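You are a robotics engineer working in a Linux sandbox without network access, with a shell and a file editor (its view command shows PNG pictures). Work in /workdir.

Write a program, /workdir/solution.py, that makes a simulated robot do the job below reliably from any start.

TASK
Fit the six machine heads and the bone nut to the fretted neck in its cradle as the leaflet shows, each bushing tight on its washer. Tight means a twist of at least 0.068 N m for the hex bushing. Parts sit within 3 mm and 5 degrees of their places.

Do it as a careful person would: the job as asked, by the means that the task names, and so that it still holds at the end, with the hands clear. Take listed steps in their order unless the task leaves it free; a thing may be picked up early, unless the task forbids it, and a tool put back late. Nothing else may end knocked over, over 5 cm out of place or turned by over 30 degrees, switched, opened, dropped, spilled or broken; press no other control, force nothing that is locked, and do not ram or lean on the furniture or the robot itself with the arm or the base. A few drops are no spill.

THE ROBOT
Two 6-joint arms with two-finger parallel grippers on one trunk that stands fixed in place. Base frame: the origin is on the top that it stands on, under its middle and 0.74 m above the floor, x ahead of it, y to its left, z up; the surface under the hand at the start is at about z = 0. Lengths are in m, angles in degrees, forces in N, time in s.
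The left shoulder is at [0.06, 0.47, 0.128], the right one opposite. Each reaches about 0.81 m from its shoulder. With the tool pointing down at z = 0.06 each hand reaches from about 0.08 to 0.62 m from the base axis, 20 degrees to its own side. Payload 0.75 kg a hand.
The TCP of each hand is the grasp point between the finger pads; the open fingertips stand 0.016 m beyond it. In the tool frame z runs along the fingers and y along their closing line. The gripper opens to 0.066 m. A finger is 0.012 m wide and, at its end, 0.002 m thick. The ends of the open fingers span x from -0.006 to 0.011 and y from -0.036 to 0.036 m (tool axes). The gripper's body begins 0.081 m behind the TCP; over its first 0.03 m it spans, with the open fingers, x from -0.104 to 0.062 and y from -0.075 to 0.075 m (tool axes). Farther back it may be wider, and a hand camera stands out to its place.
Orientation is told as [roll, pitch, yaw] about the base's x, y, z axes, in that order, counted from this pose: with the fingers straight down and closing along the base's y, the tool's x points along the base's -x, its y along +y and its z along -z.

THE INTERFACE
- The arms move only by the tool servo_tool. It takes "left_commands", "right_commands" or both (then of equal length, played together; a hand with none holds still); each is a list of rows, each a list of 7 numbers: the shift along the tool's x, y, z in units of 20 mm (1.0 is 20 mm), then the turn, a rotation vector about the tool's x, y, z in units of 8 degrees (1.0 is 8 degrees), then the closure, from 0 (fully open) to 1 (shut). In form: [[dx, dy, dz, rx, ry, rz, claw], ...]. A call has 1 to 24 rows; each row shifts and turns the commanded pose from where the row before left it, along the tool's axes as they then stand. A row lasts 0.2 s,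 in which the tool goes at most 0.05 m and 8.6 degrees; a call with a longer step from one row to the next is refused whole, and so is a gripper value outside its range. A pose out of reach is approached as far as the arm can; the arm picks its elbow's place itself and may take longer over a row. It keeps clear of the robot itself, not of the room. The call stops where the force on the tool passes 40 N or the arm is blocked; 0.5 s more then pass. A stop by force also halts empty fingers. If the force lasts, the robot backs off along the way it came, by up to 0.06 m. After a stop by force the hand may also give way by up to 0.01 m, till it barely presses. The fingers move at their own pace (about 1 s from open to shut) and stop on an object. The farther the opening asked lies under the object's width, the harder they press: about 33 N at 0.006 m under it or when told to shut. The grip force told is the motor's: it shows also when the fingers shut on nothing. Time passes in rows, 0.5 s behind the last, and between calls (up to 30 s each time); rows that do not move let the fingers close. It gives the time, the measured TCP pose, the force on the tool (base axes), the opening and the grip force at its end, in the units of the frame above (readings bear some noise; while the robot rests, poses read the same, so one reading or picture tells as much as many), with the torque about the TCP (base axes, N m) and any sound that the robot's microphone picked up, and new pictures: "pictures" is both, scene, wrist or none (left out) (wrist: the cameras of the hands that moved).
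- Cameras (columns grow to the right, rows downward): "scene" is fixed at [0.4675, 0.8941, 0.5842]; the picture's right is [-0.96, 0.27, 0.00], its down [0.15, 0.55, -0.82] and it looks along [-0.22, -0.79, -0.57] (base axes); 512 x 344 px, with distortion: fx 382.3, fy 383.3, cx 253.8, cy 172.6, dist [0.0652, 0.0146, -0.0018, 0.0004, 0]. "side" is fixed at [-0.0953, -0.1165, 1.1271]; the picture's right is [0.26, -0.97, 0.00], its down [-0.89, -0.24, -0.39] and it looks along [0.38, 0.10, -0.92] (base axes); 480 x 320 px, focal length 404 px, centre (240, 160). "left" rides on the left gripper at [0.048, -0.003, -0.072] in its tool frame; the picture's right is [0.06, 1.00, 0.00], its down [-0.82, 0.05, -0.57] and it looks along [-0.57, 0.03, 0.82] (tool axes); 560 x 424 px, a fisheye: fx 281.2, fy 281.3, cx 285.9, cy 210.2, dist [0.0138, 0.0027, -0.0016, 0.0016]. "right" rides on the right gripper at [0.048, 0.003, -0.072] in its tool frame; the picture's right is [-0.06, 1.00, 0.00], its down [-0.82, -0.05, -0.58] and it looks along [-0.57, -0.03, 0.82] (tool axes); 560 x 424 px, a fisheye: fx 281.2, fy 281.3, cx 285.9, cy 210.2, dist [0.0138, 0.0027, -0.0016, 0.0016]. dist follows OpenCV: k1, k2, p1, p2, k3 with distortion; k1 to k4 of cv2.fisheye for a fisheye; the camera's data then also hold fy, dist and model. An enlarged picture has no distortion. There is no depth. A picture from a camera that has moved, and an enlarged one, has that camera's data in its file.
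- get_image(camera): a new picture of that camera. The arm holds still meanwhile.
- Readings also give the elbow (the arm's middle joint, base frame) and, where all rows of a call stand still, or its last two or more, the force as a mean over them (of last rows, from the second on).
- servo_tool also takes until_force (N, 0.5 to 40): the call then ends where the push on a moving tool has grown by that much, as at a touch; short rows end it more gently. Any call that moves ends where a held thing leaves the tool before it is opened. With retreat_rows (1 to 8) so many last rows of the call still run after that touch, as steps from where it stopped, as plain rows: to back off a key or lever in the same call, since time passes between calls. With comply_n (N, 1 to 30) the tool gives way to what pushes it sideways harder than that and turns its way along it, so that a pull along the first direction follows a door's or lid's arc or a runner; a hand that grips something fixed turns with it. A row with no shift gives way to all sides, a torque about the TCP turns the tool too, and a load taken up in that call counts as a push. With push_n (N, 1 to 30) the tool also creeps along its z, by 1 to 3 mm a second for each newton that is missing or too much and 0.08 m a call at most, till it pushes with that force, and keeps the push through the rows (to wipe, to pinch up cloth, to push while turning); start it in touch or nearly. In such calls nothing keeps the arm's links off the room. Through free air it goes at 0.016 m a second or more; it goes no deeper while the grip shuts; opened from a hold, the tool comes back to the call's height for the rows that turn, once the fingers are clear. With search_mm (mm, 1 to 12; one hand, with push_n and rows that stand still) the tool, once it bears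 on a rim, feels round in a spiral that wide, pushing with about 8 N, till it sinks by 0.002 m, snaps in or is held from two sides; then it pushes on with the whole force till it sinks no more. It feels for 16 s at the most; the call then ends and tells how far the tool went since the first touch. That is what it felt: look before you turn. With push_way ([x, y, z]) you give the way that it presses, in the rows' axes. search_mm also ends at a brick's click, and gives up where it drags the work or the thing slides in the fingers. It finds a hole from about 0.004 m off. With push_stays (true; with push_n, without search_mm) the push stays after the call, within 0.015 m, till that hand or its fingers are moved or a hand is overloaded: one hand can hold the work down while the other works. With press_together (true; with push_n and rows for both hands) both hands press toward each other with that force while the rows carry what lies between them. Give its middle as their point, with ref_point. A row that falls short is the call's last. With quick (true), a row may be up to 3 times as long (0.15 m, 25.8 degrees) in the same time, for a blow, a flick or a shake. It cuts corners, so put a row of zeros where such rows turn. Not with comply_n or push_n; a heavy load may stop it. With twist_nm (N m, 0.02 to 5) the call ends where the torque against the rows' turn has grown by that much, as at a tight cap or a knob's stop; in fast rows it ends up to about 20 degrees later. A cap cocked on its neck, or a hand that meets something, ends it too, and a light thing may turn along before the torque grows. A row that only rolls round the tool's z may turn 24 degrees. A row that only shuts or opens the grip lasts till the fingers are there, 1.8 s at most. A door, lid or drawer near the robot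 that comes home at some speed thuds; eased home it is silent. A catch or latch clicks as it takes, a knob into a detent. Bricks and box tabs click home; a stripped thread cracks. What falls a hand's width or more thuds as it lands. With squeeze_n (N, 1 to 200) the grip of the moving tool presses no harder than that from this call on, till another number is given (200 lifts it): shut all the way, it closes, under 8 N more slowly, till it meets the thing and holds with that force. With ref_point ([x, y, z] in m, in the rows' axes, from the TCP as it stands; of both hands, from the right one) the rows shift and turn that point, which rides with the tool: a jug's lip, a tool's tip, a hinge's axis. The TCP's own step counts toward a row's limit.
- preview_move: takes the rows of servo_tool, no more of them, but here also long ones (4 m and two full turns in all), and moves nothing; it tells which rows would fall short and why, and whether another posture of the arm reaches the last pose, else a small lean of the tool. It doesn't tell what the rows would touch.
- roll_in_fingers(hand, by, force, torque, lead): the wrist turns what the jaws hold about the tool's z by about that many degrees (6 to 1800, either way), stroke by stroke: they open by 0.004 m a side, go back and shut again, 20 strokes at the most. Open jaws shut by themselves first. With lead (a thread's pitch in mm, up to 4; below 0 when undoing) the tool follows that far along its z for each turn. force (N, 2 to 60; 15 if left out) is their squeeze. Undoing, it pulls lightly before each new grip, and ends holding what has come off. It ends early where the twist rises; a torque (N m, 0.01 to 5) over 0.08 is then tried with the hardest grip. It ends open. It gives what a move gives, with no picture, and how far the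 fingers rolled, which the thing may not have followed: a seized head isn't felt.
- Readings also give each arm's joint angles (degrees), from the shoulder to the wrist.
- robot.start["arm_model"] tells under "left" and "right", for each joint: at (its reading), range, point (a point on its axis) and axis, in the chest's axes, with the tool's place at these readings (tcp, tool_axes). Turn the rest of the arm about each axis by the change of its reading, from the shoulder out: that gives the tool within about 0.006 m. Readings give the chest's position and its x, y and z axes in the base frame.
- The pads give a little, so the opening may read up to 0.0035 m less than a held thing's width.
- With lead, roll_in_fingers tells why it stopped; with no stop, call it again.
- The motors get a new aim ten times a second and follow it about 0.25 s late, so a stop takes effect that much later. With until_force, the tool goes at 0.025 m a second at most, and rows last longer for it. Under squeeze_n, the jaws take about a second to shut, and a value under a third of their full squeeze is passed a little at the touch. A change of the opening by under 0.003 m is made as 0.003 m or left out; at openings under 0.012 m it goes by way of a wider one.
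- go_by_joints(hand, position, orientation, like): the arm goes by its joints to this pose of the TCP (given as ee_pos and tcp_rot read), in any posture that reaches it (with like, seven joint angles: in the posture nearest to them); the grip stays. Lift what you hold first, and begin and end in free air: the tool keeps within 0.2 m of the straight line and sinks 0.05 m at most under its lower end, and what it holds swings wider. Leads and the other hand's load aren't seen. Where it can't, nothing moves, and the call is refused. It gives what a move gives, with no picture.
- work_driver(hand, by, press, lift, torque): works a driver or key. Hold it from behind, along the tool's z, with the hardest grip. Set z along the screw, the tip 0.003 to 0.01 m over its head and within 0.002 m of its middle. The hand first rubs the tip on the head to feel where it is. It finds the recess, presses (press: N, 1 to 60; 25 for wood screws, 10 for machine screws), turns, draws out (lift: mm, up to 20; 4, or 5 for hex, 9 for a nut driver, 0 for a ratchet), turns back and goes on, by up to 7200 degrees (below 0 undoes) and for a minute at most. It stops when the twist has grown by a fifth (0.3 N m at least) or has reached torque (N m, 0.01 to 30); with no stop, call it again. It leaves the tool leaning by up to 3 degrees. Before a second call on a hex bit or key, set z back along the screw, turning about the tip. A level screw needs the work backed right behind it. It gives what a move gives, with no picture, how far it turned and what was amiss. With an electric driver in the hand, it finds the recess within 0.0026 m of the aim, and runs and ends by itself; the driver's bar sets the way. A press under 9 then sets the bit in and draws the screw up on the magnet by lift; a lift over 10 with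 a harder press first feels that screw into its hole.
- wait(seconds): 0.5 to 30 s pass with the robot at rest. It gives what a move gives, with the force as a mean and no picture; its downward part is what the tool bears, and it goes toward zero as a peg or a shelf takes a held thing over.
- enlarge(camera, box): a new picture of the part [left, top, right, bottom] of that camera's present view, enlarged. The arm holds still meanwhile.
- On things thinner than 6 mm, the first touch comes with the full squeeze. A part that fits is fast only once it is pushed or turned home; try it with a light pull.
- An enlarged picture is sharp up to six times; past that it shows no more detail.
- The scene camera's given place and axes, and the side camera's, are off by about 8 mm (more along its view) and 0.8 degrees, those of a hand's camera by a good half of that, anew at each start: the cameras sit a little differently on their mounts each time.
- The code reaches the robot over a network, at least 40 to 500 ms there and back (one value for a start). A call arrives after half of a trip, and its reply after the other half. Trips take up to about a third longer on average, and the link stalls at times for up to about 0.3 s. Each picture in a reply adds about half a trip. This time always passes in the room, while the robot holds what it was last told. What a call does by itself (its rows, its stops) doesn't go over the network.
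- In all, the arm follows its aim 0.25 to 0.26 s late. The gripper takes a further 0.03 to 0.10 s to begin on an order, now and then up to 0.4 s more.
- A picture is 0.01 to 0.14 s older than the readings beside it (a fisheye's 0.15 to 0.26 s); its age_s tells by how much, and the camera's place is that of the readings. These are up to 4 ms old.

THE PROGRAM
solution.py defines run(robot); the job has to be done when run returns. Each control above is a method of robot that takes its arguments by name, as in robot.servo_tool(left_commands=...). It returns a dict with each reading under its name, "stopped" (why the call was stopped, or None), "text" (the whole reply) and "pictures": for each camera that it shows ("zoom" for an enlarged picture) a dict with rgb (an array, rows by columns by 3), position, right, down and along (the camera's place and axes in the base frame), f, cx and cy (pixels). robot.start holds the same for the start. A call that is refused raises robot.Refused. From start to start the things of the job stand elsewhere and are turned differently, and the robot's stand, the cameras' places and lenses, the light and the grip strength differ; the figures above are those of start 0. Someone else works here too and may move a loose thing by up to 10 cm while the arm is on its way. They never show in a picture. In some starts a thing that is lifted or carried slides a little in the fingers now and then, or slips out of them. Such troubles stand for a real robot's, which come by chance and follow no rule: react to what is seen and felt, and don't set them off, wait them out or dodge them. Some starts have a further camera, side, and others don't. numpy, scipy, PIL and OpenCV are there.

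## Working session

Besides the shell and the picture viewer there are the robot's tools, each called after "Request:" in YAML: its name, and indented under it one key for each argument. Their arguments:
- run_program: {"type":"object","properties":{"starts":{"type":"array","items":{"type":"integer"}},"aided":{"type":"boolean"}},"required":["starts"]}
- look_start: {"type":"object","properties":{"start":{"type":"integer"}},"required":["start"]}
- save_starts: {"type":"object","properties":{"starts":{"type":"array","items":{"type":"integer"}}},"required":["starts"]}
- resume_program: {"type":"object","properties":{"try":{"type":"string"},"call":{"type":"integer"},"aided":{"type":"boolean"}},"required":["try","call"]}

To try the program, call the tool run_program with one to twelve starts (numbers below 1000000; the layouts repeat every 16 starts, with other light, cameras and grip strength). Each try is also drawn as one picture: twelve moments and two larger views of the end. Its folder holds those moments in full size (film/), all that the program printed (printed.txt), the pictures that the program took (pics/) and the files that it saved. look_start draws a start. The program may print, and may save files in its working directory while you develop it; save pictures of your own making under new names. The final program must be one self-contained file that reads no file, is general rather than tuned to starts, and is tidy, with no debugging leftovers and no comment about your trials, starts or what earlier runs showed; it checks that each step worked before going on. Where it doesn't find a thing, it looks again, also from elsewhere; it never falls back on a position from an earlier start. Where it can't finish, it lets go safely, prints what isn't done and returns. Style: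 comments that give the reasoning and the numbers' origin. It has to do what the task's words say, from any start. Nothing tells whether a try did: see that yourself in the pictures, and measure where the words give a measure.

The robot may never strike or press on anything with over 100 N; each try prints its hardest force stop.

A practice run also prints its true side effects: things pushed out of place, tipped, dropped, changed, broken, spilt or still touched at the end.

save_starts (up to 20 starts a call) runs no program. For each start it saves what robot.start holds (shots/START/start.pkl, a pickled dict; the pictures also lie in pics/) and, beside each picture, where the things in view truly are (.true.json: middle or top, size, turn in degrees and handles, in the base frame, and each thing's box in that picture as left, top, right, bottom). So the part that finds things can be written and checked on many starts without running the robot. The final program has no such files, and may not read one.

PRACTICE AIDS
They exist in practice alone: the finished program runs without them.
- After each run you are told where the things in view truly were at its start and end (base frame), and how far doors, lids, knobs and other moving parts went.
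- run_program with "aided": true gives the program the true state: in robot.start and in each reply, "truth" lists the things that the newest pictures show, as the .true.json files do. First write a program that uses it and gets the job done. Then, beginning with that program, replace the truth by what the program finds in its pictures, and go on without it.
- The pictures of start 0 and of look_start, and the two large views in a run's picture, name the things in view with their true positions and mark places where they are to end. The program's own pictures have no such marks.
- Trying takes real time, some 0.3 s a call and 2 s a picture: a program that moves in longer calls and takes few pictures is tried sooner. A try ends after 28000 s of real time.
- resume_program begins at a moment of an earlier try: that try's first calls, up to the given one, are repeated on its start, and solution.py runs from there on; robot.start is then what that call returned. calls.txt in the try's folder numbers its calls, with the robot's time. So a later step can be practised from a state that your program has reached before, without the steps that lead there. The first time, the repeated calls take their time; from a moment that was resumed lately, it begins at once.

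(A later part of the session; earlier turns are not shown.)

```bash
cd /workdir; cat dev/e_calib.py dev/f_find.py dev/g_bench.py
```

```text
# ---------------------------------------------------------------- finding the cameras' and the joints' errors

def find_eye(arm):
    """The camera sits some mm off its told place; the open fingers in its picture tell where it is."""
    for hunt in (9, 14):
        arm.set_opening(OPEN)
        view = arm.look(apply(arm.tool, [PAD, 0, TIP - 5]), 52)
        view.frame = arm.eye
        fingers = fit([view], finger_shape(arm.opening), pose(), (5, 5, 5, 0.6, 0.6, 0.6), hunt=hunt, reach=4)
        if fingers.share > 0.75:
            arm.eye = arm.first_eye = inverse(fingers.frame) @ arm.eye
            return
        arm.follow([shifted(arm.tool, [-20, 0, 20])])
    raise Failed("the %s camera does not show the fingers" % arm.side)


def find_offsets(arms, sightings):
    """Sets the joint offsets and camera mounts that make all sightings of the nest agree, and returns the nest's pose.

    A sighting is an arm, its joints as read and the nest's pose in its camera's frame. The nest is level, 27 mm high.
    """
    tips = pose([0, 0, TIP])

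    def unpack(values):
        nest, own = pose([*values[:2], NEST_TOP], turn(Z, values[2])), dict(zip(arms, values[3:].reshape(-1, 12)))
        eyes = {arm: tips @ pose(own[arm][6:9], turn(np.radians(own[arm][9:]))) @ inverse(tips) @ arm.first_eye for arm in arms}
        return nest, {arm: own[arm][:6] for arm in arms}, eyes

    def misses(values):
        nest, offsets, eyes = unpack(values)
        seen = [arm.forward(joints + offsets[arm]) @ eyes[arm] @ sighted for arm, joints, sighted in sightings]
        apart = [np.r_[(frame[:3, 3] - nest[:3, 3]) / 0.5, turn_vector(frame[:3, :3] @ nest[:3, :3].T) / np.radians(0.2)]
                 for frame in seen]
        # The offsets come to about 3 degrees; the fingers gave the camera's place to 0.3 mm and 0.3 degrees.
        return np.concatenate(apart + [values[3:] / np.tile(np.repeat([3, 0.3], 6), len(arms))])

    arm, joints, sighted = sightings[0]
    first = arm.forward(joints) @ arm.first_eye @ sighted
    values = least_squares(misses, np.r_[first[:2, 3], heading(first[:3, 0]), np.zeros(12 * len(arms))]).x
    nest, offsets, eyes = unpack(least_squares(misses, values, loss="soft_l1", f_scale=2).x)
    for arm in arms:
        arm.offsets, arm.eye = offsets[arm], eyes[arm]
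    return nest


# ---------------------------------------------------------------- finding things on the table

CELL = 2.0
CORNER = np.array([-120.0, -680.0])
GRID = np.stack(np.meshgrid(np.arange(CORNER[0], 880, CELL), np.arange(CORNER[1], 720, CELL)), axis=-1)

# Hues are brightness, warmth and greenness in log colours, counted from the bare table; these are as the cameras show them.
HUE_MIX = np.array([[1 / 3, 1, -0.5], [1 / 3, 0, 1], [1 / 3, -1, -0.5]], np.float32)
BARE, MAPLE, ROSEWOOD, WALNUT = (0, 0, 0), (0.33, 0.3, 0.04), (-0.55, 0.44, -0.1), (-0.3, 0.53, -0.03)
GREEN, STEEL = (-0.25, -0.19, 0.26), (0.3, 0.1, 0)

# The large things as seen from above: outlines and their hues, painted in this order.
PAINTS = {
    "nest": [(oblong(62, 100, 0, 0), BARE), (oblong(52, 93, 0, 0, (0, -7)), MAPLE), (oblong(39, 66, 0, 0), GREEN)],
    "neck": [(oblong(48, 125, 0, 0, (0, -30)), BARE), (ends_of(HEADSTOCK, 0), MAPLE), (oblong(21, 33, 0, 0, (0, -122)), ROSEWOOD)],
    "strip": [(oblong(50, 117, 0, 0), BARE), (oblong(38, 105, 0, 0), WALNUT)] + [(circle(7, 0, peg), STEEL) for peg in PEGS],
}


def on_table(places, height):
    return np.concatenate([places, np.full(places.shape[:-1] + (1,), float(height))], axis=-1)


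def hues(view):
    """A whole picture's hues, and where it shows something other than the black robot."""
    tones = view.tones(0.7) @ HUE_MIX
    pixels = view.project(on_table(GRID[280:600:4, 90:400:4], 0).reshape(-1, 3))  # x 60 to 680, y -120 to 520
    seen = sample(tones, pixels[view.holds(pixels)][None])[0]
    seen = seen[seen[:, 0] > np.percentile(seen[:, 0], 90) - 0.9]
    apart = (seen[:, None] - seen[None, ::20]) * [0.4, 1, 1]
    alike = np.linalg.norm(apart, axis=2) < 0.1
    tones = tones - np.median(seen[alike[:, np.argmax(alike.sum(0))]], axis=0)  # the commonest tone is the table's
    black = (tones[..., 0] < -0.45) & (tones[..., 1] < 0.25) & (tones[..., 2] < 0.08)
    black = cv2.morphologyEx(black.astype(np.uint8), cv2.MORPH_OPEN, np.ones((7, 7)))
    return tones, cv2.dilate(black, np.ones((9, 9))) == 0


class Overview:
    """The table from above in cells of 4 mm, each from the nearest picture that shows it."""

    def __init__(self, views):
        self.points = on_table(GRID[::2, ::2], 10)
        self.hues = np.zeros(self.points.shape, np.float32)
        nearest = np.full(self.points.shape[:2], 600.0)
        for view in views:
            tones, clear = hues(view)
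            pixels, distance = view.project(self.points), np.linalg.norm(self.points - view.frame[:3, 3], axis=2)
            better = view.holds(pixels, 3) & (sample(clear.astype(np.float32), pixels) > 0.99) & (distance < nearest)
            self.hues[better], nearest[better] = sample(tones, pixels)[better], distance[better]
        self.power = np.sum(self.hues ** 2, axis=2) + np.float32(0.1) * (nearest == 600)  # unseen is not the same as bare

    def match(self, paint, yaws):
        """The correlation of a painted pattern where it fits best, and its pose there."""
        half = int(np.linalg.norm(paint[0][0], axis=1).max() / (2 * CELL)) + 1
        best = (-1.0, None)
        for yaw in yaws:
            pattern = np.zeros((2 * half + 1, 2 * half + 1, 4), np.float32)
            for outline, hue in paint:
                corners = ((outline @ turn(Z, yaw).T)[:, :2] / (2 * CELL) + half) * 16
                cv2.fillPoly(pattern, [corners.astype(np.int32)], (*hue, 1), shift=4)
            alike = sum(cv2.filter2D(self.hues[..., k], -1, pattern[..., k]) for k in range(3))
            own = np.sum(pattern[..., :3] ** 2)
            score = alike / np.sqrt(own * np.maximum(cv2.filter2D(self.power, -1, pattern[..., 3]), 0.3 * own))
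            cell = np.unravel_index(np.argmax(score), score.shape)
            if score[cell] > best[0]:
                best = score[cell], pose(self.points[cell] * [1, 1, 0], turn(Z, yaw))
        return best

    def paper_corner(self, relief):
        """The near left corner of the wide white area that is none of the known things; the wall lies farther back."""
        white = (self.hues[..., 0] > 0.17) & (self.hues[..., 1] < 0.25) & (relief.under(self.points) == 0)
        wide = cv2.morphologyEx(white.astype(np.uint8), cv2.MORPH_OPEN, np.ones((5, 9))) > 0
        wide &= self.points[..., 0] > self.points[relief.under(self.points) > 0][:, 0].mean()
        points = self.points[wide]
        return (1.0, pose(points[np.argmax(points @ [-5, 1, 0])] * [1, 1, 0])) if len(points) else (0.0, pose())


def spots(view):
    """The small white and brass spots with bare table about them: their colours and places, the largest first."""
    tones, clear = hues(view)
    bare = (np.abs(tones - [-0.05, 0, 0]) < [0.25, 0.1, 0.07]).all(2).astype(np.float32)
    tones = tones - (cv2.medianBlur(np.clip(128 + 100 * tones, 0, 255).astype(np.uint8), 41) - 128.0) / 100
    found = []
    for colour, marked, least in (("white", (tones[..., 0] > 0.11) & (tones[..., 1] < 0.3), 60), ("brass", tones[..., 1] > 0.3, 35)):
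        marked = cv2.morphologyEx((marked & clear).astype(np.uint8), cv2.MORPH_OPEN, np.ones((3, 3)))
        _, _, stats, middles = cv2.connectedComponentsWithStats(marked)
        for count, pixel in zip(stats[1:, cv2.CC_STAT_AREA], middles[1:]):
            point = view.on_level(pixel, 6)
            distance = np.linalg.norm(point - view.frame[:3, 3])
            area = count * (distance / view.focal[0]) ** 2
            if least < area < 900 and distance < 480 and view.holds(pixel, 12):
                ring = view.project(circle(16 if colour == "white" else 11, 6, point))[None]
                if sample(bare, ring).mean() > 0.55 and sample(clear.astype(np.float32), ring).min() > 0.5:
                    found.append((area, colour, point))
    return [spot[1:] for spot in sorted(found, key=lambda spot: -spot[0])]


class Grip:
    """A way to take a part: hold is the tool's pose in the part's frame, with the spot bite mm up the pads."""

    def __init__(self, spot, closing, approach, bite, width, cost):
        axes = np.array([np.cross(closing, approach), closing, approach]).T
        self.hold = pose(spot - axes @ [PAD, 0, TIP - bite], axes)
        self.spot, self.width, self.gape, self.cost = np.array(spot, float), width, width + 8, cost


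class Kind:
    """A kind of small part. Its mark is the point that shows as a spot of its colour."""

    def __init__(self, name, count, shape, colour, mark, balance, grips):
        self.name, self.count, self.shape, self.colour, self.grips = name, count, shape, colour, grips
        self.mark = np.array(mark, float)
        self.radius = np.linalg.norm(shape.corners() - self.mark, axis=1).max()
        hull = ConvexHull(np.vstack([shape.corners()] + [ring for s in shape.solids for ring in (s.low, s.high)]))
        self.hull = hull.points[hull.vertices]
        # It rests firmly on each face of its hull that lies well under its centre of mass; faces as far from that are alike.
        rests = {}
        for *normal, offset in hull.equations:
            height = -(np.dot(normal, balance) + offset)
            level = Rotation.align_vectors([-Z], [normal])[0].as_matrix()
            foot = circle(0.13 * height, 0.001 - height, sides=8) @ level + balance
            if (foot @ hull.equations[:, :3].T + hull.equations[:, 3]).max() < 0:
                rests.setdefault(round(height, 1), pose([0, 0, -offset], level))
        self.rests = [rests[height] for height in sorted(rests)]


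def around(step):
    return [turn(Z, angle)[:, 0] for angle in range(0, 360, step)]


# A head is taken by its post, which leaves the housing free for the pocket.
HEAD = Kind("machine head", 6, head_shape(), "white", (30, -4, 7), (1.5, -0.3, 8), [
    Grip((0, 0, 27), closing, turn(closing, lean) @ -Z, 8, 6, abs(lean) / 30 + 0.5 * max(0, -closing[1]))
    for closing in around(15) for lean in (0, -15, 15, -30, 30, -45, 45)])
# A bushing is taken by its hex, as deep as the table lets the fingertips go; from end to end it can only be moved.
BUSHING = Kind("bushing", 6, bushing_shape(), "brass", (0, 0, -1), (0, 0, -0.4), [
    Grip((0, 0, 2.25), closing, turn(closing, lean) @ -Z, bite, 11, (3 - bite) / 2)
    for closing in around(30) for lean in (0, 20, 35, 42, 50, 70, 85, 100, 115, 135, 180, -20, -35, -42, -50, -70, -85, -100, -115, -135)
    for bite in (3, 2, 1)] + [
    Grip((0, 0, -2), side * Z, approach, 2.5, 13, 1) for approach in around(15) for side in (-1, 1)])
# The nut is taken by its faces, above the 4 mm that sink into the slot, or by its ends.
NUT = Kind("nut", 1, nut_shape(), "white", (0, 0, 7), (0, 0, 4.9), [
    Grip((0, 0, 8.5), side * Y, turn(Y, lean) @ -Z, 3 - abs(lean) / 12, 5, abs(lean) / 20) for side in (-1, 1) for lean in range(-30, 31, 10)] + [
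    Grip((0, 0, 5), side * X, turn(X, lean) @ -Z, bite, 42, 2.5 - bite / 3) for side in (-1, 1) for lean in range(0, 360, 15) for bite in (2.5, 1)])
WASHER = Kind("washer", 6, washer_shape(), "white", (0, 0, 1), (0, 0, 0.7), [
    Grip((0, 0, 0.5), closing, turn(closing, lean) @ -Z, 2.5, 15, abs(lean) / 15) for closing in around(15) for lean in (0, -12, 12, -24, 24)])
RESTING = (4, 4, 2, 1.5, 1.5, 8)  # how far the guess of a resting part's pose may be off


def identify(view, kind, point, screens):
    """The best fit of a part that rests on the table with its mark on the line of sight to a point."""
    pixel, tries = view.project(point), []
    for rest in kind.rests:
        for yaw in np.arange(0, 360, 8):
            frame = pose(rotation=turn(Z, yaw)) @ rest
            mark = apply(frame, kind.mark)
            frame = shifted(frame, view.on_level(pixel, mark[2]) - mark)
            trace = Trace(view, kind.shape, frame, screens)
            if len(trace.points) > 15:
                shift, score = trace.best_shift(3.5 * trace.scale, 5)
                tries.append((score, shifted(frame, view.on_level(pixel + shift, mark[2]) - view.on_level(pixel, mark[2]))))
    fits = [fit([view], kind.shape, frame, RESTING, [screens], reach=2) for _, frame in sorted(tries, key=lambda t: -t[0])[:4]]
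    return max(fits, key=lambda found: found.share, default=Fit(pose()))


# ---------------------------------------------------------------- what stands where

class Part:
    def __init__(self, kind, frame):
        self.kind, self.frame, self.fitted = kind, frame, False

    def solids(self):
        return [solid.moved(self.frame) for solid in self.kind.shape.bodies()]


def cradle_solids():
    """Board, nest, middle rest and heel block, from the middle of the nest's top."""
    return [box(52, (-573, 87), (-27, -13)), box(39, (-66, 66), (-13, 0)), box(42, (-256, -228), (-13, 18)),
            box(46, (-542, -513), (-13, 18))]


def neck_solids():
    rows = [(neck_half_width(y), y) for y in (HEEL, -84)]
    return [Solid(ends_of(HEADSTOCK[2:], 0), ends_of(HEADSTOCK[2:], HEADSTOCK_TOP)), box(35, (-84, -60), (0, HEADSTOCK_TOP)),
            Solid(ends_of(rows, 0), ends_of(rows, FRETBOARD_TOP))]


def strip_solids():
    return strip_shape().solids + [Solid(circle(radius, 0, peg + [x, 0, 0], 8), circle(radius, 22.5, peg + [x, 0, 0], 8))
                                   for peg in PEGS for x, radius in ((0, 4), (40, 4))]


def leaflet_solids():
    """The easel: its sheet leans back to a ridge, and its prop comes down 190 mm behind the sheet's foot."""
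    return [Solid(*([[-4, y, 0], [145, y, 270], [192, y, 0]] for y in (-426, 2)))]


def column(radius, height, at):
    return Solid(circle(radius, 0, at, 12), circle(radius, height, at, 12))


# The robot's camera mast, and the two arms' feet with their turrets.
ROBOT_SOLIDS = [column(58, 900, (0, 0))] + [column(radius, height, (60, y)) for y in (-470, 470) for radius, height in ((105, 22), (62, 170))]


class Relief:
    """The height of the highest thing over each cell. A pose that is free here can be reached straight from above."""

    def __init__(self, solids, margin=2.0):
        self.heights = np.zeros(GRID.shape[:2])
        for solid in solids:
            corners = (np.vstack([solid.low, solid.high])[:, :2] - CORNER) / CELL
            low, high = np.maximum(corners.min(0) - 3, 0).astype(int), np.maximum(corners.max(0) + 4, 0).astype(int)
            patch = np.s_[low[1]:high[1], low[0]:high[0]]
            sideways, up = solid.normals[:, :2], solid.normals[:, 2]
            room = solid.limits + margin * np.linalg.norm(sideways, axis=1) - GRID[patch] @ sideways.T
            level = room / np.where(np.abs(up) < 1e-6, 1e-6, up)
            top = np.minimum(level[..., up > -1e-6].min(-1), max(solid.low[:, 2].max(), solid.high[:, 2].max()))
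            inside = top > level[..., up <= -1e-6].max(-1, initial=-1)
            self.heights[patch] = np.maximum(self.heights[patch], np.where(inside, top, 0))

    def under(self, points):
        cells = np.clip(np.rint((points[..., :2] - CORNER) / CELL).astype(int), 0, np.array(GRID.shape[1::-1]) - 1)
        return self.heights[cells[..., 1], cells[..., 0]]

    def room(self, points):
        return np.min(points[..., 2] - self.under(points))


class Bench:
    """The poses of the large things, and the small parts that have been found."""

    SHAPES = {"nest": nest_shape(), "neck": neck_shape() + fretboard_shape(-102, -330), "strip": strip_shape(),
              "leaflet": leaflet_shape(), "wall": Shape().draw([[0, 0, 0], [0, 330, 0]])}
    SOLIDS = {"nest": cradle_solids(), "neck": neck_solids(), "strip": strip_solids(), "leaflet": leaflet_solids(),
              "wall": [box(150, (-900, 900), (0, 900)).moved(pose([147, 0, 0]))]}

    def __init__(self):
        self.frames, self.parts = {}, []

    def solids(self, without=()):
        large = [solid.moved(frame) for name, frame in self.frames.items() if name not in without for solid in self.SOLIDS[name]]
        return large + [solid for part in self.parts if part not in without for solid in part.solids()]

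    def relief(self, without=()):
        return Relief(ROBOT_SOLIDS + self.solids(without))

    def lacks(self, kind):
        return kind.count - sum(part.kind is kind for part in self.parts)

    def find_large(self, views, screens, names):
        """Finds large things by their colours and then by their edges, and tells whether all were found."""
        overview, found = Overview(views), 0
        for name in names:
            if name == "leaflet":
                score, frame = overview.paper_corner(Relief(self.solids(), margin=6))
            else:
                score, frame = overview.match(PAINTS[name], range(-20, 21, 4) if name == "nest" else range(0, 360, 4))
            # The leaflet's print blurs its corner and has lines like its left edge, so the outermost good fit is taken.
            shifts = [Y * y for y in range(-24, 130, 12)] if name == "leaflet" else [Z * NEST_TOP * (name == "nest")]
            fits = [fit(views, self.SHAPES[name], shifted(frame, shift), (8, 8, 1, 0.3, 0.3, 4), screens, reach=10) for shift in shifts]
            edges = max(fits, key=lambda one: one.share + one.frame[1, 3] / 1500)
            note("large", name, score, edges.share, edges.frame[:3, 3], heading(edges.frame[:3, 0]), sorted({(round(f.frame[1, 3]), round(float(f.share), 2)) for f in fits}))
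            if score > 0.55 and edges.share > 0.65:
                self.frames[name], found = edges.frame, found + 1
        return found == len(names)

    def find_wall(self, views, screens):
        """The wall stands behind the easel's prop; where its foot doesn't show, it is taken to touch the prop."""
        nearest = apply(self.frames["leaflet"], [[192, 0, 0], [192, -424, 0]])[:, 0].max()
        fits = [fit(views, self.SHAPES["wall"], pose([nearest + x, 150, 0]), (15, 0.1, 0.1, 0.1, 0.1, 1.5), screens, reach=8)
                for x in range(0, 80, 12)]
        self.frames["wall"] = next((f.frame for f in fits if f.share > 0.5), pose([nearest, 0, 0]))

    def find_parts(self, arm, view, kinds):
        """Takes a close look at each spot of the picture that no known thing explains."""
        eye = view.frame[:3, 3]
        for colour, point in spots(view):
            wanted = [kind for kind in kinds if kind.colour == colour and self.lacks(kind)]
            if not wanted or any(solid.hides(point[None], eye, grow=3)[0] for solid in self.solids()):
                continue
            close = arm.look(point, max(kind.radius for kind in wanted) + 10)
            found, kind = max(((identify(close, kind, point, arm.screens()), kind) for kind in wanted),
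                              key=lambda pair: pair[0].share)
            note("spot", colour, point, kind.name, found.share, found.count, found.frame[:3, 3], found.frame[2, 2], view=close, items=[(kind.shape, found.frame)])
            twice = any(np.linalg.norm(part.frame[:2, 3] - found.frame[:2, 3]) < 9 for part in self.parts)
            if found.share > 0.72 and not twice:
                self.parts.append(Part(kind, found.frame))
```

```bash
cd /workdir; cat dev/h_plan.py dev/i_hands.py
```

```text
# ---------------------------------------------------------------- choosing grips and ways

HOVER = 25.0  # the hand stops this far over its goal to look
PARKED = {"left": pose((330, 470, 230), tool_axes(0)), "right": pose((330, -470, 230), tool_axes(0))}


class Planner:
    """Rates poses of the hands among the things of the bench, leaving out those that are being handled."""

    def __init__(self, bench, arms, without=()):
        self.arms = arms
        solids = ROBOT_SOLIDS + bench.solids(without)
        self.tight, self.wide = Relief(solids, 2.0), Relief(solids, 7.0)

    def cost(self, arm, tool, opening):
        """0 for an easy pose, more near the joints' ends and near things, infinite for one that cannot be had."""
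        if tool[2, 2] > -0.55 or abs(tool[2, 1]) > 0.36:  # leaning by over 56 degrees, or by 21 toward a finger
            return np.inf
        joints = arm.joints_for(tool)
        spare = np.minimum(joints - LOWEST, HIGHEST - joints)
        points = apply(tool, hand_points(round(opening)))
        if spare.min() < 0 or self.tight.room(points) < 0.8 or not arm.reaches(shifted(tool, Z * HOVER)):
            return np.inf
        strain = 2 * np.sum(np.maximum(1 - spare / [10, 10, 30, 50, 25, 25], 0))
        return strain + (self.wide.room(points) < 0.8) + 4 * abs(tool[2, 1]) + 0.5 * (arm.side == "right")

    def costs(self, kind, frame):
        """The cost of each arm with each grip on a part in this pose."""
        return np.array([[self.cost(arm, frame @ grip.hold, grip.gape) + grip.cost / 2 for grip in kind.grips] for arm in self.arms])

    def free_places(self):
        """Bare places with room to put a part down and take it anew: the roomiest for either arm, and one between them."""
        room = cv2.distanceTransform((self.tight.heights == 0).astype(np.uint8), cv2.DIST_L2, 3) * CELL
        places = []
        for middle in ((330, 330), (250, 200), (170, -100)):
            score = np.minimum(room, 75) - 0.2 * np.linalg.norm(GRID - middle, axis=2)
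            places.append(on_table(GRID[np.unravel_index(np.argmax(score), score.shape)], 0))
        return places

    def move(self, part, goals):
        """The arm, grip and pose for the part's next move: to one of the goals, or else to a free place on its way."""
        kind = part.kind
        here, there = self.costs(kind, part.frame), np.array([self.costs(kind, goal) for goal in goals])
        goal, arm, grip = np.unravel_index(np.argmin(here + there), there.shape)
        best = ((here + there).min(), arm, grip, goals[goal])
        if best[0] > 4:
            for place in self.free_places():
                for stop in (pose(place, turn(Z, yaw)) @ rest for rest in kind.rests for yaw in range(0, 360, 30)):
                    costs = self.costs(kind, stop)
                    arm, grip = np.unravel_index(np.argmin(here + costs), costs.shape)
                    total = 2.5 + (here + costs).min() + min((costs + there).min(), 20)
                    best = min(best, (total, arm, grip, stop), key=lambda option: option[0])
        if not np.isfinite(best[0]):
            raise Mishap("no grip reaches a %s" % kind.name)
        note("plan", kind.name, part.frame[:3, 3], "cost", best[0], "direct", (here + there).min(), self.arms[best[1]].side, "grip", best[2])
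        return self.arms[best[1]], kind.grips[best[2]], best[3]

    def way(self, arm, goal, points):
        """Poses that take the hand, given by its points, up, across over all things, and down to the goal."""
        def raised(tool, level):
            tool = shifted(tool, Z * max(0, level - apply(tool, points)[:, 2].min()))
            inward = unit((arm.shoulder - tool[:3, 3]) * [1, 1, 0])
            return next((near for near in (shifted(tool, inward * d) for d in range(0, 200, 10)) if arm.reaches(near)), tool)

        def free(tools):
            joints = [arm.angles(tool) for tool in tools]
            path = np.vstack([np.linspace(a, b, 2 + int(np.abs(a - b).max() / 1.5)) for a, b in zip(joints, joints[1:])])
            return all(self.wide.room(apply(arm.forward(q), points)) > 10 for q in path)

        if gap(arm.tool, goal)[0] < 60 and free([arm.tool, goal]):
            return [goal]
        for level in (55, 75, 95, 130, 180):
            for middle in ([], [pose(arm.shoulder * [1, 0.5, 0] + [270, 0, level + 60], tool_axes(0))]):
                across = [raised(arm.tool, level), *middle, raised(goal, level)]
                if free(across):
                    return across[:1] + across + [goal]  # a row's pause keeps the lagging arm from cutting the corner
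        raise Mishap("there is no free way for the %s hand" % arm.side)


# ---------------------------------------------------------------- looking, taking and putting

# Where the left hand stands to see the table, as x, y, yaw and lean; the later ones look behind what hid something.
LOOKOUTS = [(400, 120, 0, -5), (180, 60, -30, -10), (230, 330, -20, -10), (400, 400, 0, -10), (540, 380, 0, -5),
            (440, 160, -70, 0), (520, 250, -20, 5), (300, 520, 20, -10), (250, 150, -90, -10), (330, 250, 30, -10), (500, 520, 0, 0)]
# The looks at the nest that tell an arm's errors: distance, yaw from the way that the arm points, lean, angle off the fingers.
NEST_LOOKS = [(200, 0, 0, 15), (200, 0, 25, 30), (200, -70, 0, 15), (200, -90, 25, 30), (330, 0, 0, 50), (200, 80, 25, 30),
              (200, 120, 0, 15), (200, 0, -30, 28)]
LOOSE = (HEAD, BUSHING, NUT)


class Hands:
    def __init__(self, robot):
        self.robot, self.bench = robot, Bench()
        self.left, self.right = self.arms = [Arm(robot, side) for side in ("left", "right")]
        self.held = self.holder = None  # the part in a hand, and that hand's arm
        self.grip = self.hold = None  # how it was taken, and the tool's pose in its frame
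        self.last_seen = None  # where a part was last lost from sight

    def planner(self, *without):
        return Planner(self.bench, self.arms, (self.held, *without))

    def travel(self, arm, goal, opening=None, without=(), alone=True):
        """Takes a hand, with what it holds, over everything to a pose; the other arm first gets out of the way."""
        for other in self.arms:
            if alone and other is not arm and gap(other.tool, PARKED[other.side])[0] > 30:
                self.travel(other, PARKED[other.side], alone=False)
        points = hand_points(round(max(arm.opening, opening or 0)))
        if self.holder is arm:
            points = np.vstack([points, apply(inverse(self.hold), self.held.kind.hull)])
        way = self.planner(*without).way(arm, goal, points)
        if opening is not None:
            arm.claw = 1 - min(opening, OPEN) / OPEN
        self.check(arm, arm.follow(way, rest=1))

    def check(self, arm, stop=None):
        """Raises a mishap if a move was stopped or the part has left the fingers (the pads give by 3.5 mm)."""
        if self.holder is arm and arm.opening < max(self.grip.width - 5, 1):
            raise Mishap("the %s slipped from the fingers" % self.held.kind.name)
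        if stop:
            raise Mishap("a move was stopped: %s" % stop)

    def lookouts(self, near=None):
        """Takes the left hand from lookout to lookout, and gives all pictures so far with what screens them."""
        views, screens = [], []
        order = LOOKOUTS if near is None else sorted(LOOKOUTS, key=lambda look: np.linalg.norm(look[:2] - near[:2]))
        for x, y, yaw, lean in order:
            self.travel(self.left, pose((x, y, 230), tool_axes(yaw, lean)), OPEN)
            views.append(self.left.look())
            screens.append(self.left.screens())
            note("lookout", view=views[-1])
            yield views, screens

    def find_large(self, names, least, near=None):
        for views, screens in self.lookouts(near):
            if len(views) >= least and self.bench.find_large(views, screens, names):
                return views, screens
        raise Failed("not in sight: " + " or ".join(names))

    def find_parts(self, kinds, near=None):
        for views, _ in self.lookouts(near):
            self.bench.find_parts(self.left, views[-1], kinds)
            if not any(map(self.bench.lacks, kinds)):
                return

    def calibrate(self):
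        for arm in self.arms:
            find_eye(arm)
        self.find_large(["nest"], 2)
        sightings, frames, shape = [], self.bench.frames, Bench.SHAPES["nest"]
        for arm in self.arms:
            for distance, yaw, lean, off in NEST_LOOKS:
                middle = frames["nest"][:3, 3]
                bearing = heading(middle - arm.shoulder)
                tool = arm.viewpoint(middle, distance, bearing + yaw, lean, off)
                # A look that is out of reach is swung about the nest, toward the shoulder.
                swung = [pose(middle, turn(turn(Z, bearing) @ Y, -angle)) @ pose(-middle) @ tool for angle in (0, 10, 20, 30)]
                for tool in [tool for tool in swung if arm.reaches(tool) and tool[2, 3] > 95][:1]:
                    self.travel(arm, tool)
                    view, screens = arm.look(middle, 80), [arm.screens()]
                    found = fit([view], shape, frames["nest"], (10, 10, 10, 4, 4, 4), screens, hunt=30, reach=4)
                    found = fit([view], shape, found.frame, (10, 10, 10, 3, 3, 3), screens)
                    note("nest", arm.side, found.share, found.frame[:3, 3] - middle, gap(found.frame, frames["nest"])[1], view=view, items=[(shape, found.frame)])
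                    if found.share > 0.72:
                        sightings.append((arm, arm.joints, inverse(view.frame) @ found.frame))
                        frames["nest"] = find_offsets(self.arms, sightings)
            note("offsets", arm.offsets)
            if sum(sighting[0] is arm for sighting in sightings) < 3:
                raise Failed("the %s camera does not show the nest" % arm.side)

    def see(self, arm, shape, guess, slack, point, radius, without=(), hunt=0.0, reach=1.5):
        """Fits a shape to an enlarged picture of the ball about a point; the fingers and other things screen it."""
        view = arm.look(point, radius)
        screens = arm.screens() + [solid.shrunk(0.8) for solid in self.bench.solids(without) if solid.clearance(point) < radius + 40]
        found = fit([view], shape, guess, slack, [screens], reach=reach)
        if hunt and found.share < 0.85:
            found = max(found, fit([view], shape, guess, slack, [screens], hunt=hunt, reach=reach), key=lambda f: f.share)
        note("see", found.share, found.count, "moved", apply(found.frame, apply(inverse(guess), point)) - point, np.degrees(turn_vector(found.frame[:3, :3] @ guess[:3, :3].T)),
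             "sd", np.sqrt(np.diag(found.spread))[:3], view=view, items=[(shape, found.frame)], screens=screens)
        return found

    def see_part(self, arm, part, slack, hunt):
        """Sets a part's pose from a close look, and tells whether it was seen about where it was thought to be."""
        middle = part.kind.hull.min(0) / 2 + part.kind.hull.max(0) / 2
        radius = np.linalg.norm(part.kind.hull - middle, axis=1).max() + hunt / 2 + 1
        found = self.see(arm, part.kind.shape, part.frame, slack, apply(part.frame, middle), radius, [part], hunt)
        if found.share > 0.65:
            part.frame = found.frame
        return found.share > 0.65

    def see_held(self, arm):
        """Sets how the part lies in the fingers; it may have slid or swung there."""
        self.held.frame = arm.tool @ inverse(self.hold)
        if not self.see_part(arm, self.held, (2, 2, 2, 6, 6, 6), 4):
            raise Mishap("the %s does not show in the fingers" % self.held.kind.name)
        note("in hand", (inverse(self.held.frame) @ arm.tool @ inverse(self.grip.hold))[:3, 3], np.degrees(turn_vector(self.grip.hold[:3, :3].T @ self.held.frame[:3, :3].T @ arm.tool[:3, :3])))
        self.hold = inverse(self.held.frame) @ arm.tool

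    def descend(self, arm, tool, point, wide=0.6, high=0.6):
        """Lowers the hand to a pose, with a point of it (in the tool's frame) that close to its place.

        The last mm are gone in steps that each mend the side error, so that no joint has to turn back.
        """
        goal = apply(tool, point)
        start = min(7.0, (apply(arm.tool, point) - goal)[2] - 3)
        self.check(arm, arm.follow([between(arm.tool, arm.over(tool, point, start), part) for part in (0.4, 0.8, 1)], step=12))
        trail = []
        for height in np.arange(start - 2.5, 0.5, -2.5):
            trail.append(apply(arm.tool, point) - goal)
            self.check(arm, arm.settle(point, goal + Z * height, wide, 1.0, tries=1))
        trail.append(apply(arm.tool, point) - goal)
        self.check(arm, arm.settle(point, goal, wide, high))
        note("descend", *trail, "->", apply(arm.tool, point) - goal, gap(arm.tool, tool)[1])

    def sink(self, arm, point, goal, press):
        """Lowers a point of the hand onto its goal, with the command at most press mm beyond; gives the mm it stays over it."""
        way = (apply(arm.tool, point) - goal)[2] + press
        trail = []
        while way > 0.3 and (press or (apply(arm.tool, point) - goal)[2] > 1):
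            miss, step = goal - apply(arm.tool, point), min(way, 2.5)
            self.check(arm, arm.nudge(point, [*np.clip(0.7 * miss[:2], -0.8, 0.8), -step]))
            way -= step
            trail.append(apply(arm.tool, point) - goal)
        note("sink", *trail, arm.force)
        return (apply(arm.tool, point) - goal)[2]

    def rise(self, arm, height=HOVER):
        self.check(arm, arm.follow([shifted(arm.tool, Z * height * part) for part in (0.15, 0.4, 0.7, 1)]))

    def close_on(self, arm, part, grip):
        self.descend(arm, part.frame @ grip.hold, apply(inverse(grip.hold), grip.spot))
        self.held, self.holder, self.grip, self.hold = part, arm, grip, inverse(part.frame) @ arm.tool
        self.hold = self.hold @ pose(Y * apply(inverse(self.hold), grip.spot)[1])  # the closing fingers centre it
        arm.set_opening(0)
        note("gripped", arm.opening, arm.reply[arm.side + "_gripper_force"])

    def take(self, arm, part, grip):
        self.travel(arm, shifted(part.frame @ grip.hold, Z * HOVER), grip.gape, [part])
        before = part.frame
        if not self.see_part(arm, part, RESTING, 8):
            self.lose(part)
            raise Mishap("a %s is no longer where it was" % part.kind.name)
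        if gap(before, part.frame)[0] > 7 or gap(before, part.frame)[1] > 12:
            raise Mishap("a %s has been moved" % part.kind.name)
        self.close_on(arm, part, grip)
        self.rise(arm)

    def release(self, arm):
        self.held.frame = arm.tool @ inverse(self.hold)
        self.held = self.holder = None
        arm.set_opening(self.grip.gape)
        self.rise(arm)

    def lose(self, part):
        self.bench.parts.remove(part)
        self.last_seen = part.frame[:3, 3]

    def set_down(self, arm, stop):
        self.travel(arm, shifted(stop @ self.hold, Z * HOVER))
        self.see_held(arm)
        self.descend(arm, stop @ self.hold, apply(inverse(self.hold), self.grip.spot), 2, 0.6)
        self.release(arm)

    def bring(self, part, goals):
        """Takes a part in a grip that suits one of the goals, if need be after putting it down elsewhere."""
        for _ in range(4):
            arm, grip, goal = self.planner(part).move(part, goals)
            self.take(arm, part, grip)
            if any(goal is one for one in goals):
                return arm, goal
            self.set_down(arm, goal)
        raise Mishap("no grip on a %s suits its place" % part.kind.name)
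```

```bash
cd /workdir; cat dev/j_job.py dev/y_note.py dev/show.py dev/dbg.py tmp/exp6.py mk.sh
```

```text
# ---------------------------------------------------------------- the job

POCKET_DEPTH = 5.0
NECK_SEAT = pose(Z * (11 - POCKET_DEPTH))  # the headstock lies on the 11 mm housings
POST_TOP = 29.0  # over the neck's back
NECK = Kind("neck", 1, Shape(neck_solids()) + neck_shape(), None, (0, 0, 0), (0, -260, 14), [
    Grip((0, y, 23), side * X, -Z, 11, 46.5, abs(y + 268) / 15) for y in (-268, -280, -250) for side in (-1, 1)])


def post_tops():
    rings = [(3, 16), (3, 21.9), (2.25, 24), (3, 26), (3, 27.6), (2, POST_TOP)]
    return sum((Shape().stack([circle(radius, height, post) for radius, height in rings], drawn=[5]) for post in POSTS), Shape())


class Job(Hands):
    def survey(self):
        self.calibrate()
        self.bench.find_wall(*self.find_large(["neck", "strip", "leaflet"], 5))
        self.find_parts(LOOSE)

    def attempt(self, step, *arguments):
        for _ in range(3):
            try:
                return step(*arguments)
            except Mishap as mishap:
                note("MISHAP", mishap)
                reason = mishap
                if self.held:
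                    raise Failed(reason)
        raise Failed(reason)

    def loose(self, kind):
        """A part of this kind that is still to be fitted."""
        if self.bench.lacks(kind):
            self.find_parts([kind], self.last_seen)
        for part in self.bench.parts:
            if part.kind is kind and not part.fitted:
                return part
        raise Failed("a %s is not in sight" % kind.name)

    def see_large(self, arm, name, spot=(0, 0, 0), radius=70, slack=(3, 3, 3, 0.7, 0.7, 0.7), shape=None, without=()):
        frame = self.bench.frames[name]
        found = self.see(arm, shape or Bench.SHAPES[name], frame, slack, apply(frame, spot), radius, [name, *without], hunt=8)
        if found.share < 0.6:
            raise Mishap("the %s is not where it was" % name)
        return found.frame

    def see_nest(self, arm):
        return self.see_large(arm, "nest")

    def see_headstock(self, arm, spot=(0, 0, 14)):
        heads = [part for part in self.bench.parts if part.kind is HEAD]
        return self.see_large(arm, "neck", spot, 65, shape=Bench.SHAPES["neck"] + post_tops(), without=heads)

    def insert(self, arm, see_work, seat, foot, depth, wide, press, short):
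        """Lowers the held part into a seat on the work, which its foot meets depth mm before it is home."""
        for attempt in range(5):
            self.see_held(arm)
            goal = see_work(arm) @ seat
            tool, point = goal @ self.hold, apply(inverse(self.hold), foot)
            self.descend(arm, arm.over(tool, point, depth + 1.5), point, wide, 0.8)
            if self.sink(arm, point, apply(goal, foot), press) < short:
                return goal
            self.rise(arm, depth + 12)
        raise Mishap("a %s does not go into its place" % self.held.kind.name)

    def fit_head(self, post):
        part, seat = self.loose(HEAD), pose(post - Z * POCKET_DEPTH, turn(Z, 0 if post[0] > 0 else 180))
        arm, goal = self.bring(part, [self.bench.frames["nest"] @ seat])
        self.travel(arm, shifted(goal @ self.hold, Z * (POCKET_DEPTH + 14)))
        goal = self.insert(arm, self.see_nest, seat, (0, 0, 0), POCKET_DEPTH, 0.45, 2.0, 2.0)
        self.release(arm)
        part.frame = goal
        self.see_part(arm, part, (2, 2, 2, 5, 5, 5), 4)
        off = inverse(self.see_nest(arm) @ seat) @ part.frame
        note("SEATED head", off[:3, 3], np.degrees(turn_vector(off[:3, :3])))
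        part.frame, part.fitted = self.bench.frames["nest"] @ seat, True

    def fit_neck(self):
        frames, watcher, arm = self.bench.frames, self.left, self.right
        planner, goal = self.planner("neck"), frames["nest"] @ NECK_SEAT
        costs = (planner.costs(NECK, frames["neck"]) + planner.costs(NECK, goal))[1]
        note("neck costs", costs)
        grip = NECK.grips[np.argmin(costs)]
        self.travel(watcher, watcher.viewpoint(apply(goal, [0, 0, 30]), 230, -75, 15, 15), OPEN)
        self.travel(arm, shifted(frames["neck"] @ grip.hold, Z * 40), grip.gape + 4, alone=False)
        goal = self.see_nest(watcher) @ NECK_SEAT
        lying = self.see_large(watcher, "neck", (0, -10, 14), 95)
        neck = Part(NECK, self.see_large(arm, "neck", grip.spot, 50, (3, 3, 3, 0.5, 0.5, 1)))
        self.close_on(arm, neck, grip)
        drift = lying @ inverse(neck.frame)  # from the right arm's reckoning to the left camera's

        def watch():
            frames["neck"] = drift @ arm.tool @ inverse(self.hold)
            frames["neck"] = self.see_large(watcher, "neck", (0, -10, 14), 95, (6, 6, 10, 2, 2, 2))
            self.hold = inverse(frames["neck"]) @ drift @ arm.tool
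            off = inverse(goal) @ frames["neck"]
            note("neck off", off[:3, 3], np.degrees(turn_vector(off[:3, :3])), arm.force)

        def aim(height):
            return inverse(drift) @ shifted(goal, Z * height) @ self.hold

        self.rise(arm, 25)
        watch()
        self.check(arm, arm.follow([inverse(drift) @ shifted(lying, Z * 80) @ self.hold], step=15))
        watch()
        self.check(arm, arm.follow([aim(47)], step=15))
        for height in (42, 36, 32):
            watch()
            self.check(arm, arm.follow([aim(height)], step=15))
        for height in (31, 26, 18, 10, 6):
            watch()
            self.check(arm, arm.settle(inverse(self.hold)[:3, 3], apply(inverse(drift) @ goal, Z * height), 0.8, 1.5, 4))
        watch()
        self.sink(arm, inverse(self.hold)[:3, 3], apply(inverse(drift), goal[:3, 3]), 6)
        watch()
        self.release(arm)
        frames["neck"] = goal
        off = inverse(goal) @ self.see_headstock(watcher)
        note("SEATED neck", off[:3, 3], np.degrees(turn_vector(off[:3, :3])))
        frames["neck"] = frames["nest"] @ NECK_SEAT

    def fit_heads(self):
        for post in POSTS:
            self.attempt(self.fit_head, post)


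import pickle, time
np.set_printoptions(precision=2, suppress=True, linewidth=200)
DEV = {"n": 0, "calls": 0, "t": 0.0}


def note(*words, view=None, items=(), screens=()):
    words = " ".join("%.2f" % w if isinstance(w, (float, np.floating)) else str(w) for w in words)
    tag = ""
    if view is not None:
        DEV["n"] += 1
        tag = " #%d" % DEV["n"]
        im = view.rgb.copy()
        for k, (shape, frame) in enumerate(items):
            for p in Trace(view, shape, frame, screens, 6.0).pixels:
                cv2.circle(im, tuple(np.round(p * 16).astype(int).tolist()), 12, [(255, 0, 0), (0, 80, 255), (255, 0, 255)][k % 3], -1, cv2.LINE_AA, 4)
        cv2.imwrite("n%03d.jpg" % DEV["n"], im[:, :, ::-1])
        with open("views.pkl", "ab") as f:
            pickle.dump((DEV["n"], {**view.__dict__, "rgb": cv2.imencode(".jpg", view.rgb, [1, 97])[1], "blurred": {}, "sloped": {}}, [frame for _, frame in items], [(s.low, s.high) for s in screens]), f)
    with open("log.txt", "a") as f:
        f.write("[%d %.0f] %s%s\n" % (DEV["calls"], DEV["t"], words, tag))


class Counted:
    def __init__(self, robot):
        self.robot = robot

    def __getattr__(self, name):
        thing = getattr(self.robot, name)
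        if name in ("start", "Refused"):
            return thing

        def call(**k):
            DEV["calls"] += 1
            reply = thing(**k)
            DEV["t"] = reply.get("t", DEV["t"])
            if reply.get("truth"):
                DEV["truth"] = reply["truth"]
            if reply.get("stopped"):
                note("STOPPED", name, reply["stopped"])
            for line in reply["text"].split("\n"):
                if "sound" in line.lower() or "hear" in line.lower():
                    note("SOUND", line[:200])
            return reply
        return call


def checkpoint(job, name):
    arms = [{k: v for k, v in arm.__dict__.items() if k not in ("robot", "reply", "lens")} for arm in job.arms]
    for arm, d in zip(job.arms, arms):
        d["lens"] = {**arm.lens.__dict__, "rgb": None, "blurred": {}, "sloped": {}}
    parts = [{**p.__dict__, "kind": p.kind.name} for p in job.bench.parts]
    extra = {k: v for k, v in job.__dict__.items() if k not in ("robot", "bench", "left", "right", "arms", "held", "grip", "holder")}
    pickle.dump((arms, job.bench.frames, parts, extra), open("cp_%s.pkl" % name, "wb"))
    note("CHECKPOINT", name)


def restore(robot, data):
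    arms, frames, parts, extra = pickle.loads(data)
    job = Job.__new__(Job)
    job.robot, job.bench, job.held, job.arms = robot, Bench(), None, []
    job.holder = job.last_seen = None
    job.__dict__.update(extra)
    for d in arms:
        arm = Arm.__new__(Arm)
        arm.__dict__.update(d)
        arm.robot, arm.lens = robot, View.__new__(View)
        arm.lens.__dict__.update(d["lens"])
        job.arms.append(arm)
    job.left, job.right = job.arms
    job.bench.frames = frames
    kinds = {k.name: k for k in (HEAD, BUSHING, NUT, WASHER)}
    for d in parts:
        part = Part(None, None)
        part.__dict__.update({**d, "kind": kinds[d["kind"]]})
        job.bench.parts.append(part)
    return job
import sys; sys.path.insert(0,'/workdir/dev')
from mont import mont
import cv2,glob
d=glob.glob('/workdir/runs/'+sys.argv[1])[0]; n=[int(a) for a in sys.argv[2:]]
cols=min(len(n),4 if len(n)>6 else 3)
mont([cv2.imread(f'{d}/n{k:03d}.jpg') for k in n],cols=cols,labels=n,rgb=False,size=0.7 if cols==4 else 0.9)
import sys, pickle, glob, time
sys.path.insert(0,'/workdir/dev')
from mont import mont
import numpy as np
np.set_printoptions(precision=2, suppress=True, linewidth=170)
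for _f in sorted(glob.glob('/workdir/dev/[a-y]_*.py')): exec(compile(open(_f).read(), _f, 'exec'))
def draw(view, items, screens=(), zoom=1, im=None):
    im = cv2.resize(view.rgb, None, fx=zoom, fy=zoom, interpolation=cv2.INTER_CUBIC) if im is None else im
    for k,(shape, frame) in enumerate(items):
        t = Trace(view, shape, frame, screens, 5.0/zoom)
        for p in t.pixels: cv2.circle(im, tuple(np.round(((p+0.5)*zoom-0.5)*16).astype(int)), 10, [(255,0,0),(0,80,255),(255,0,255)][k%3], -1, cv2.LINE_AA, 4)
    return im
def rectify(view, frame, x0, x1, y0, y1, z, res=8, grid=10):
    xs=np.arange(x0,x1,1/res); ys=np.arange(y1,y0,-1/res)
    P=np.stack([*np.meshgrid(xs,ys),np.full((len(ys),len(xs)),float(z))],-1)
    px=view.project(apply(frame,P)).astype(np.float32)
    im=cv2.remap(view.rgb,px[...,0],px[...,1],cv2.INTER_CUBIC)
    if grid:
        for x in np.arange(np.ceil(x0/grid)*grid,x1,grid):
            for y in np.arange(np.ceil(y0/grid)*grid,y1,grid): cv2.circle(im,(int(round((x-x0)*res)),int(round((y1-y)*res))),1,(255,0,0),-1)
            cv2.putText(im,'%g'%x,(int((x-x0)*res)-8,12),0,0.4,(255,255,0))
        for y in np.arange(np.ceil(y0/grid)*grid,y1,grid): cv2.putText(im,'%g'%y,(0,int((y1-y)*res)+4),0,0.4,(255,255,0))
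    return im
def measure(views, frames, make, g, free, screens=None, rounds=(6,4,3,3), verbose=True):
    """joint fit of geometry g (dict) and one pose per view"""
    from scipy.optimize import least_squares
    g=dict(g); frames=list(frames); screens=screens or [[]]*len(views)
    for w in rounds:
        sh=make(g); rows=[]; rhs=[]; nv=len(views)
        for k,(v,f) in enumerate(zip(views,frames)):
            t=Trace(v,sh,f,screens[k],4.0); t.search(max(6,1.5*w)); m,wt=t.misses(f,0.37*w)
            wt=np.sqrt(wt)
            eye=apply(inverse(f),v.frame[:3,3])
            def pairs(s): return np.vstack(s.lines+[np.stack([so.low,so.high],1) for so in s.solids])
            pa=pairs(sh); d=pa[:,1]-pa[:,0]; u=np.clip(np.einsum('nmk,mk->nm',t.points[:,None]-pa[None,:,0],d)/((d*d).sum(1)+1e-12),0,1)
            idx=np.argmin(np.linalg.norm(pa[None,:,0]+u[...,None]*d[None]-t.points[:,None],axis=2),1); u=u[np.arange(len(idx)),idx][:,None]
            R=t.rates(f,f[:3,3]); J=np.zeros((len(m),len(free)+6*nv)); J[:,len(free)+6*k:len(free)+6*k+6]=R
            for j,n in enumerate(free):
                pb=pairs(make({**g,n:g[n]+0.01}))-pa
                J[:,j]=np.sum(((pb[idx,0]*(1-u)+pb[idx,1]*u)@f[:3,:3].T)*R[:,:3],1)/0.01
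            rows.append(J*wt[:,None]); rhs.append(m*wt)
        J=np.vstack(rows); r=np.concatenate(rhs); H=J.T@J+np.diag([1.]*len(free)+[0.01,0.01,0.01,10,10,10]*nv)
        s=-np.linalg.solve(H,J.T@r); sd=np.sqrt(np.diag(np.linalg.inv(H)))
        for j,n in enumerate(free): g[n]+=s[j]
        for k in range(nv):
            d=s[len(free)+6*k:][:6]; frames[k]=pose(frames[k][:3,3]+d[:3],turn(d[3:])@frames[k][:3,:3])
    if verbose: print(' '.join('%s=%.2f(%.2f)'%(n,g[n],sd[j]) for j,n in enumerate(free)),'rms %.2f'%np.sqrt((r**2).mean()))
    return g,frames
def unpack(d):
    v=View.__new__(View); v.__dict__.update(d); v.blurred={}; v.sloped={}; return v
def loadviews(run):
    V={}
    with open(glob.glob('/workdir/runs/'+run)[0]+'/views.pkl','rb') as f:
        while True:
            try: n,d,fr,sc=pickle.load(f)
            except EOFError: return V
            d['rgb']=cv2.imdecode(d['rgb'],1); V[n]=(unpack(d),fr,[Solid(*s) for s in sc])


def run(robot):
    job=Job(Counted(robot))
    try:
        job.survey(); checkpoint(job,'survey')
        job.fit_heads(); checkpoint(job,'heads')
        job.fit_neck(); checkpoint(job,'neck')
    except (Failed,Mishap) as e: note('FAILED',e); print(e)
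#!/bin/bash
cd /workdir; cat dev/[a-y]_*.py $1 > solution.py; python3 -c "import ast;ast.parse(open('solution.py').read())"
```

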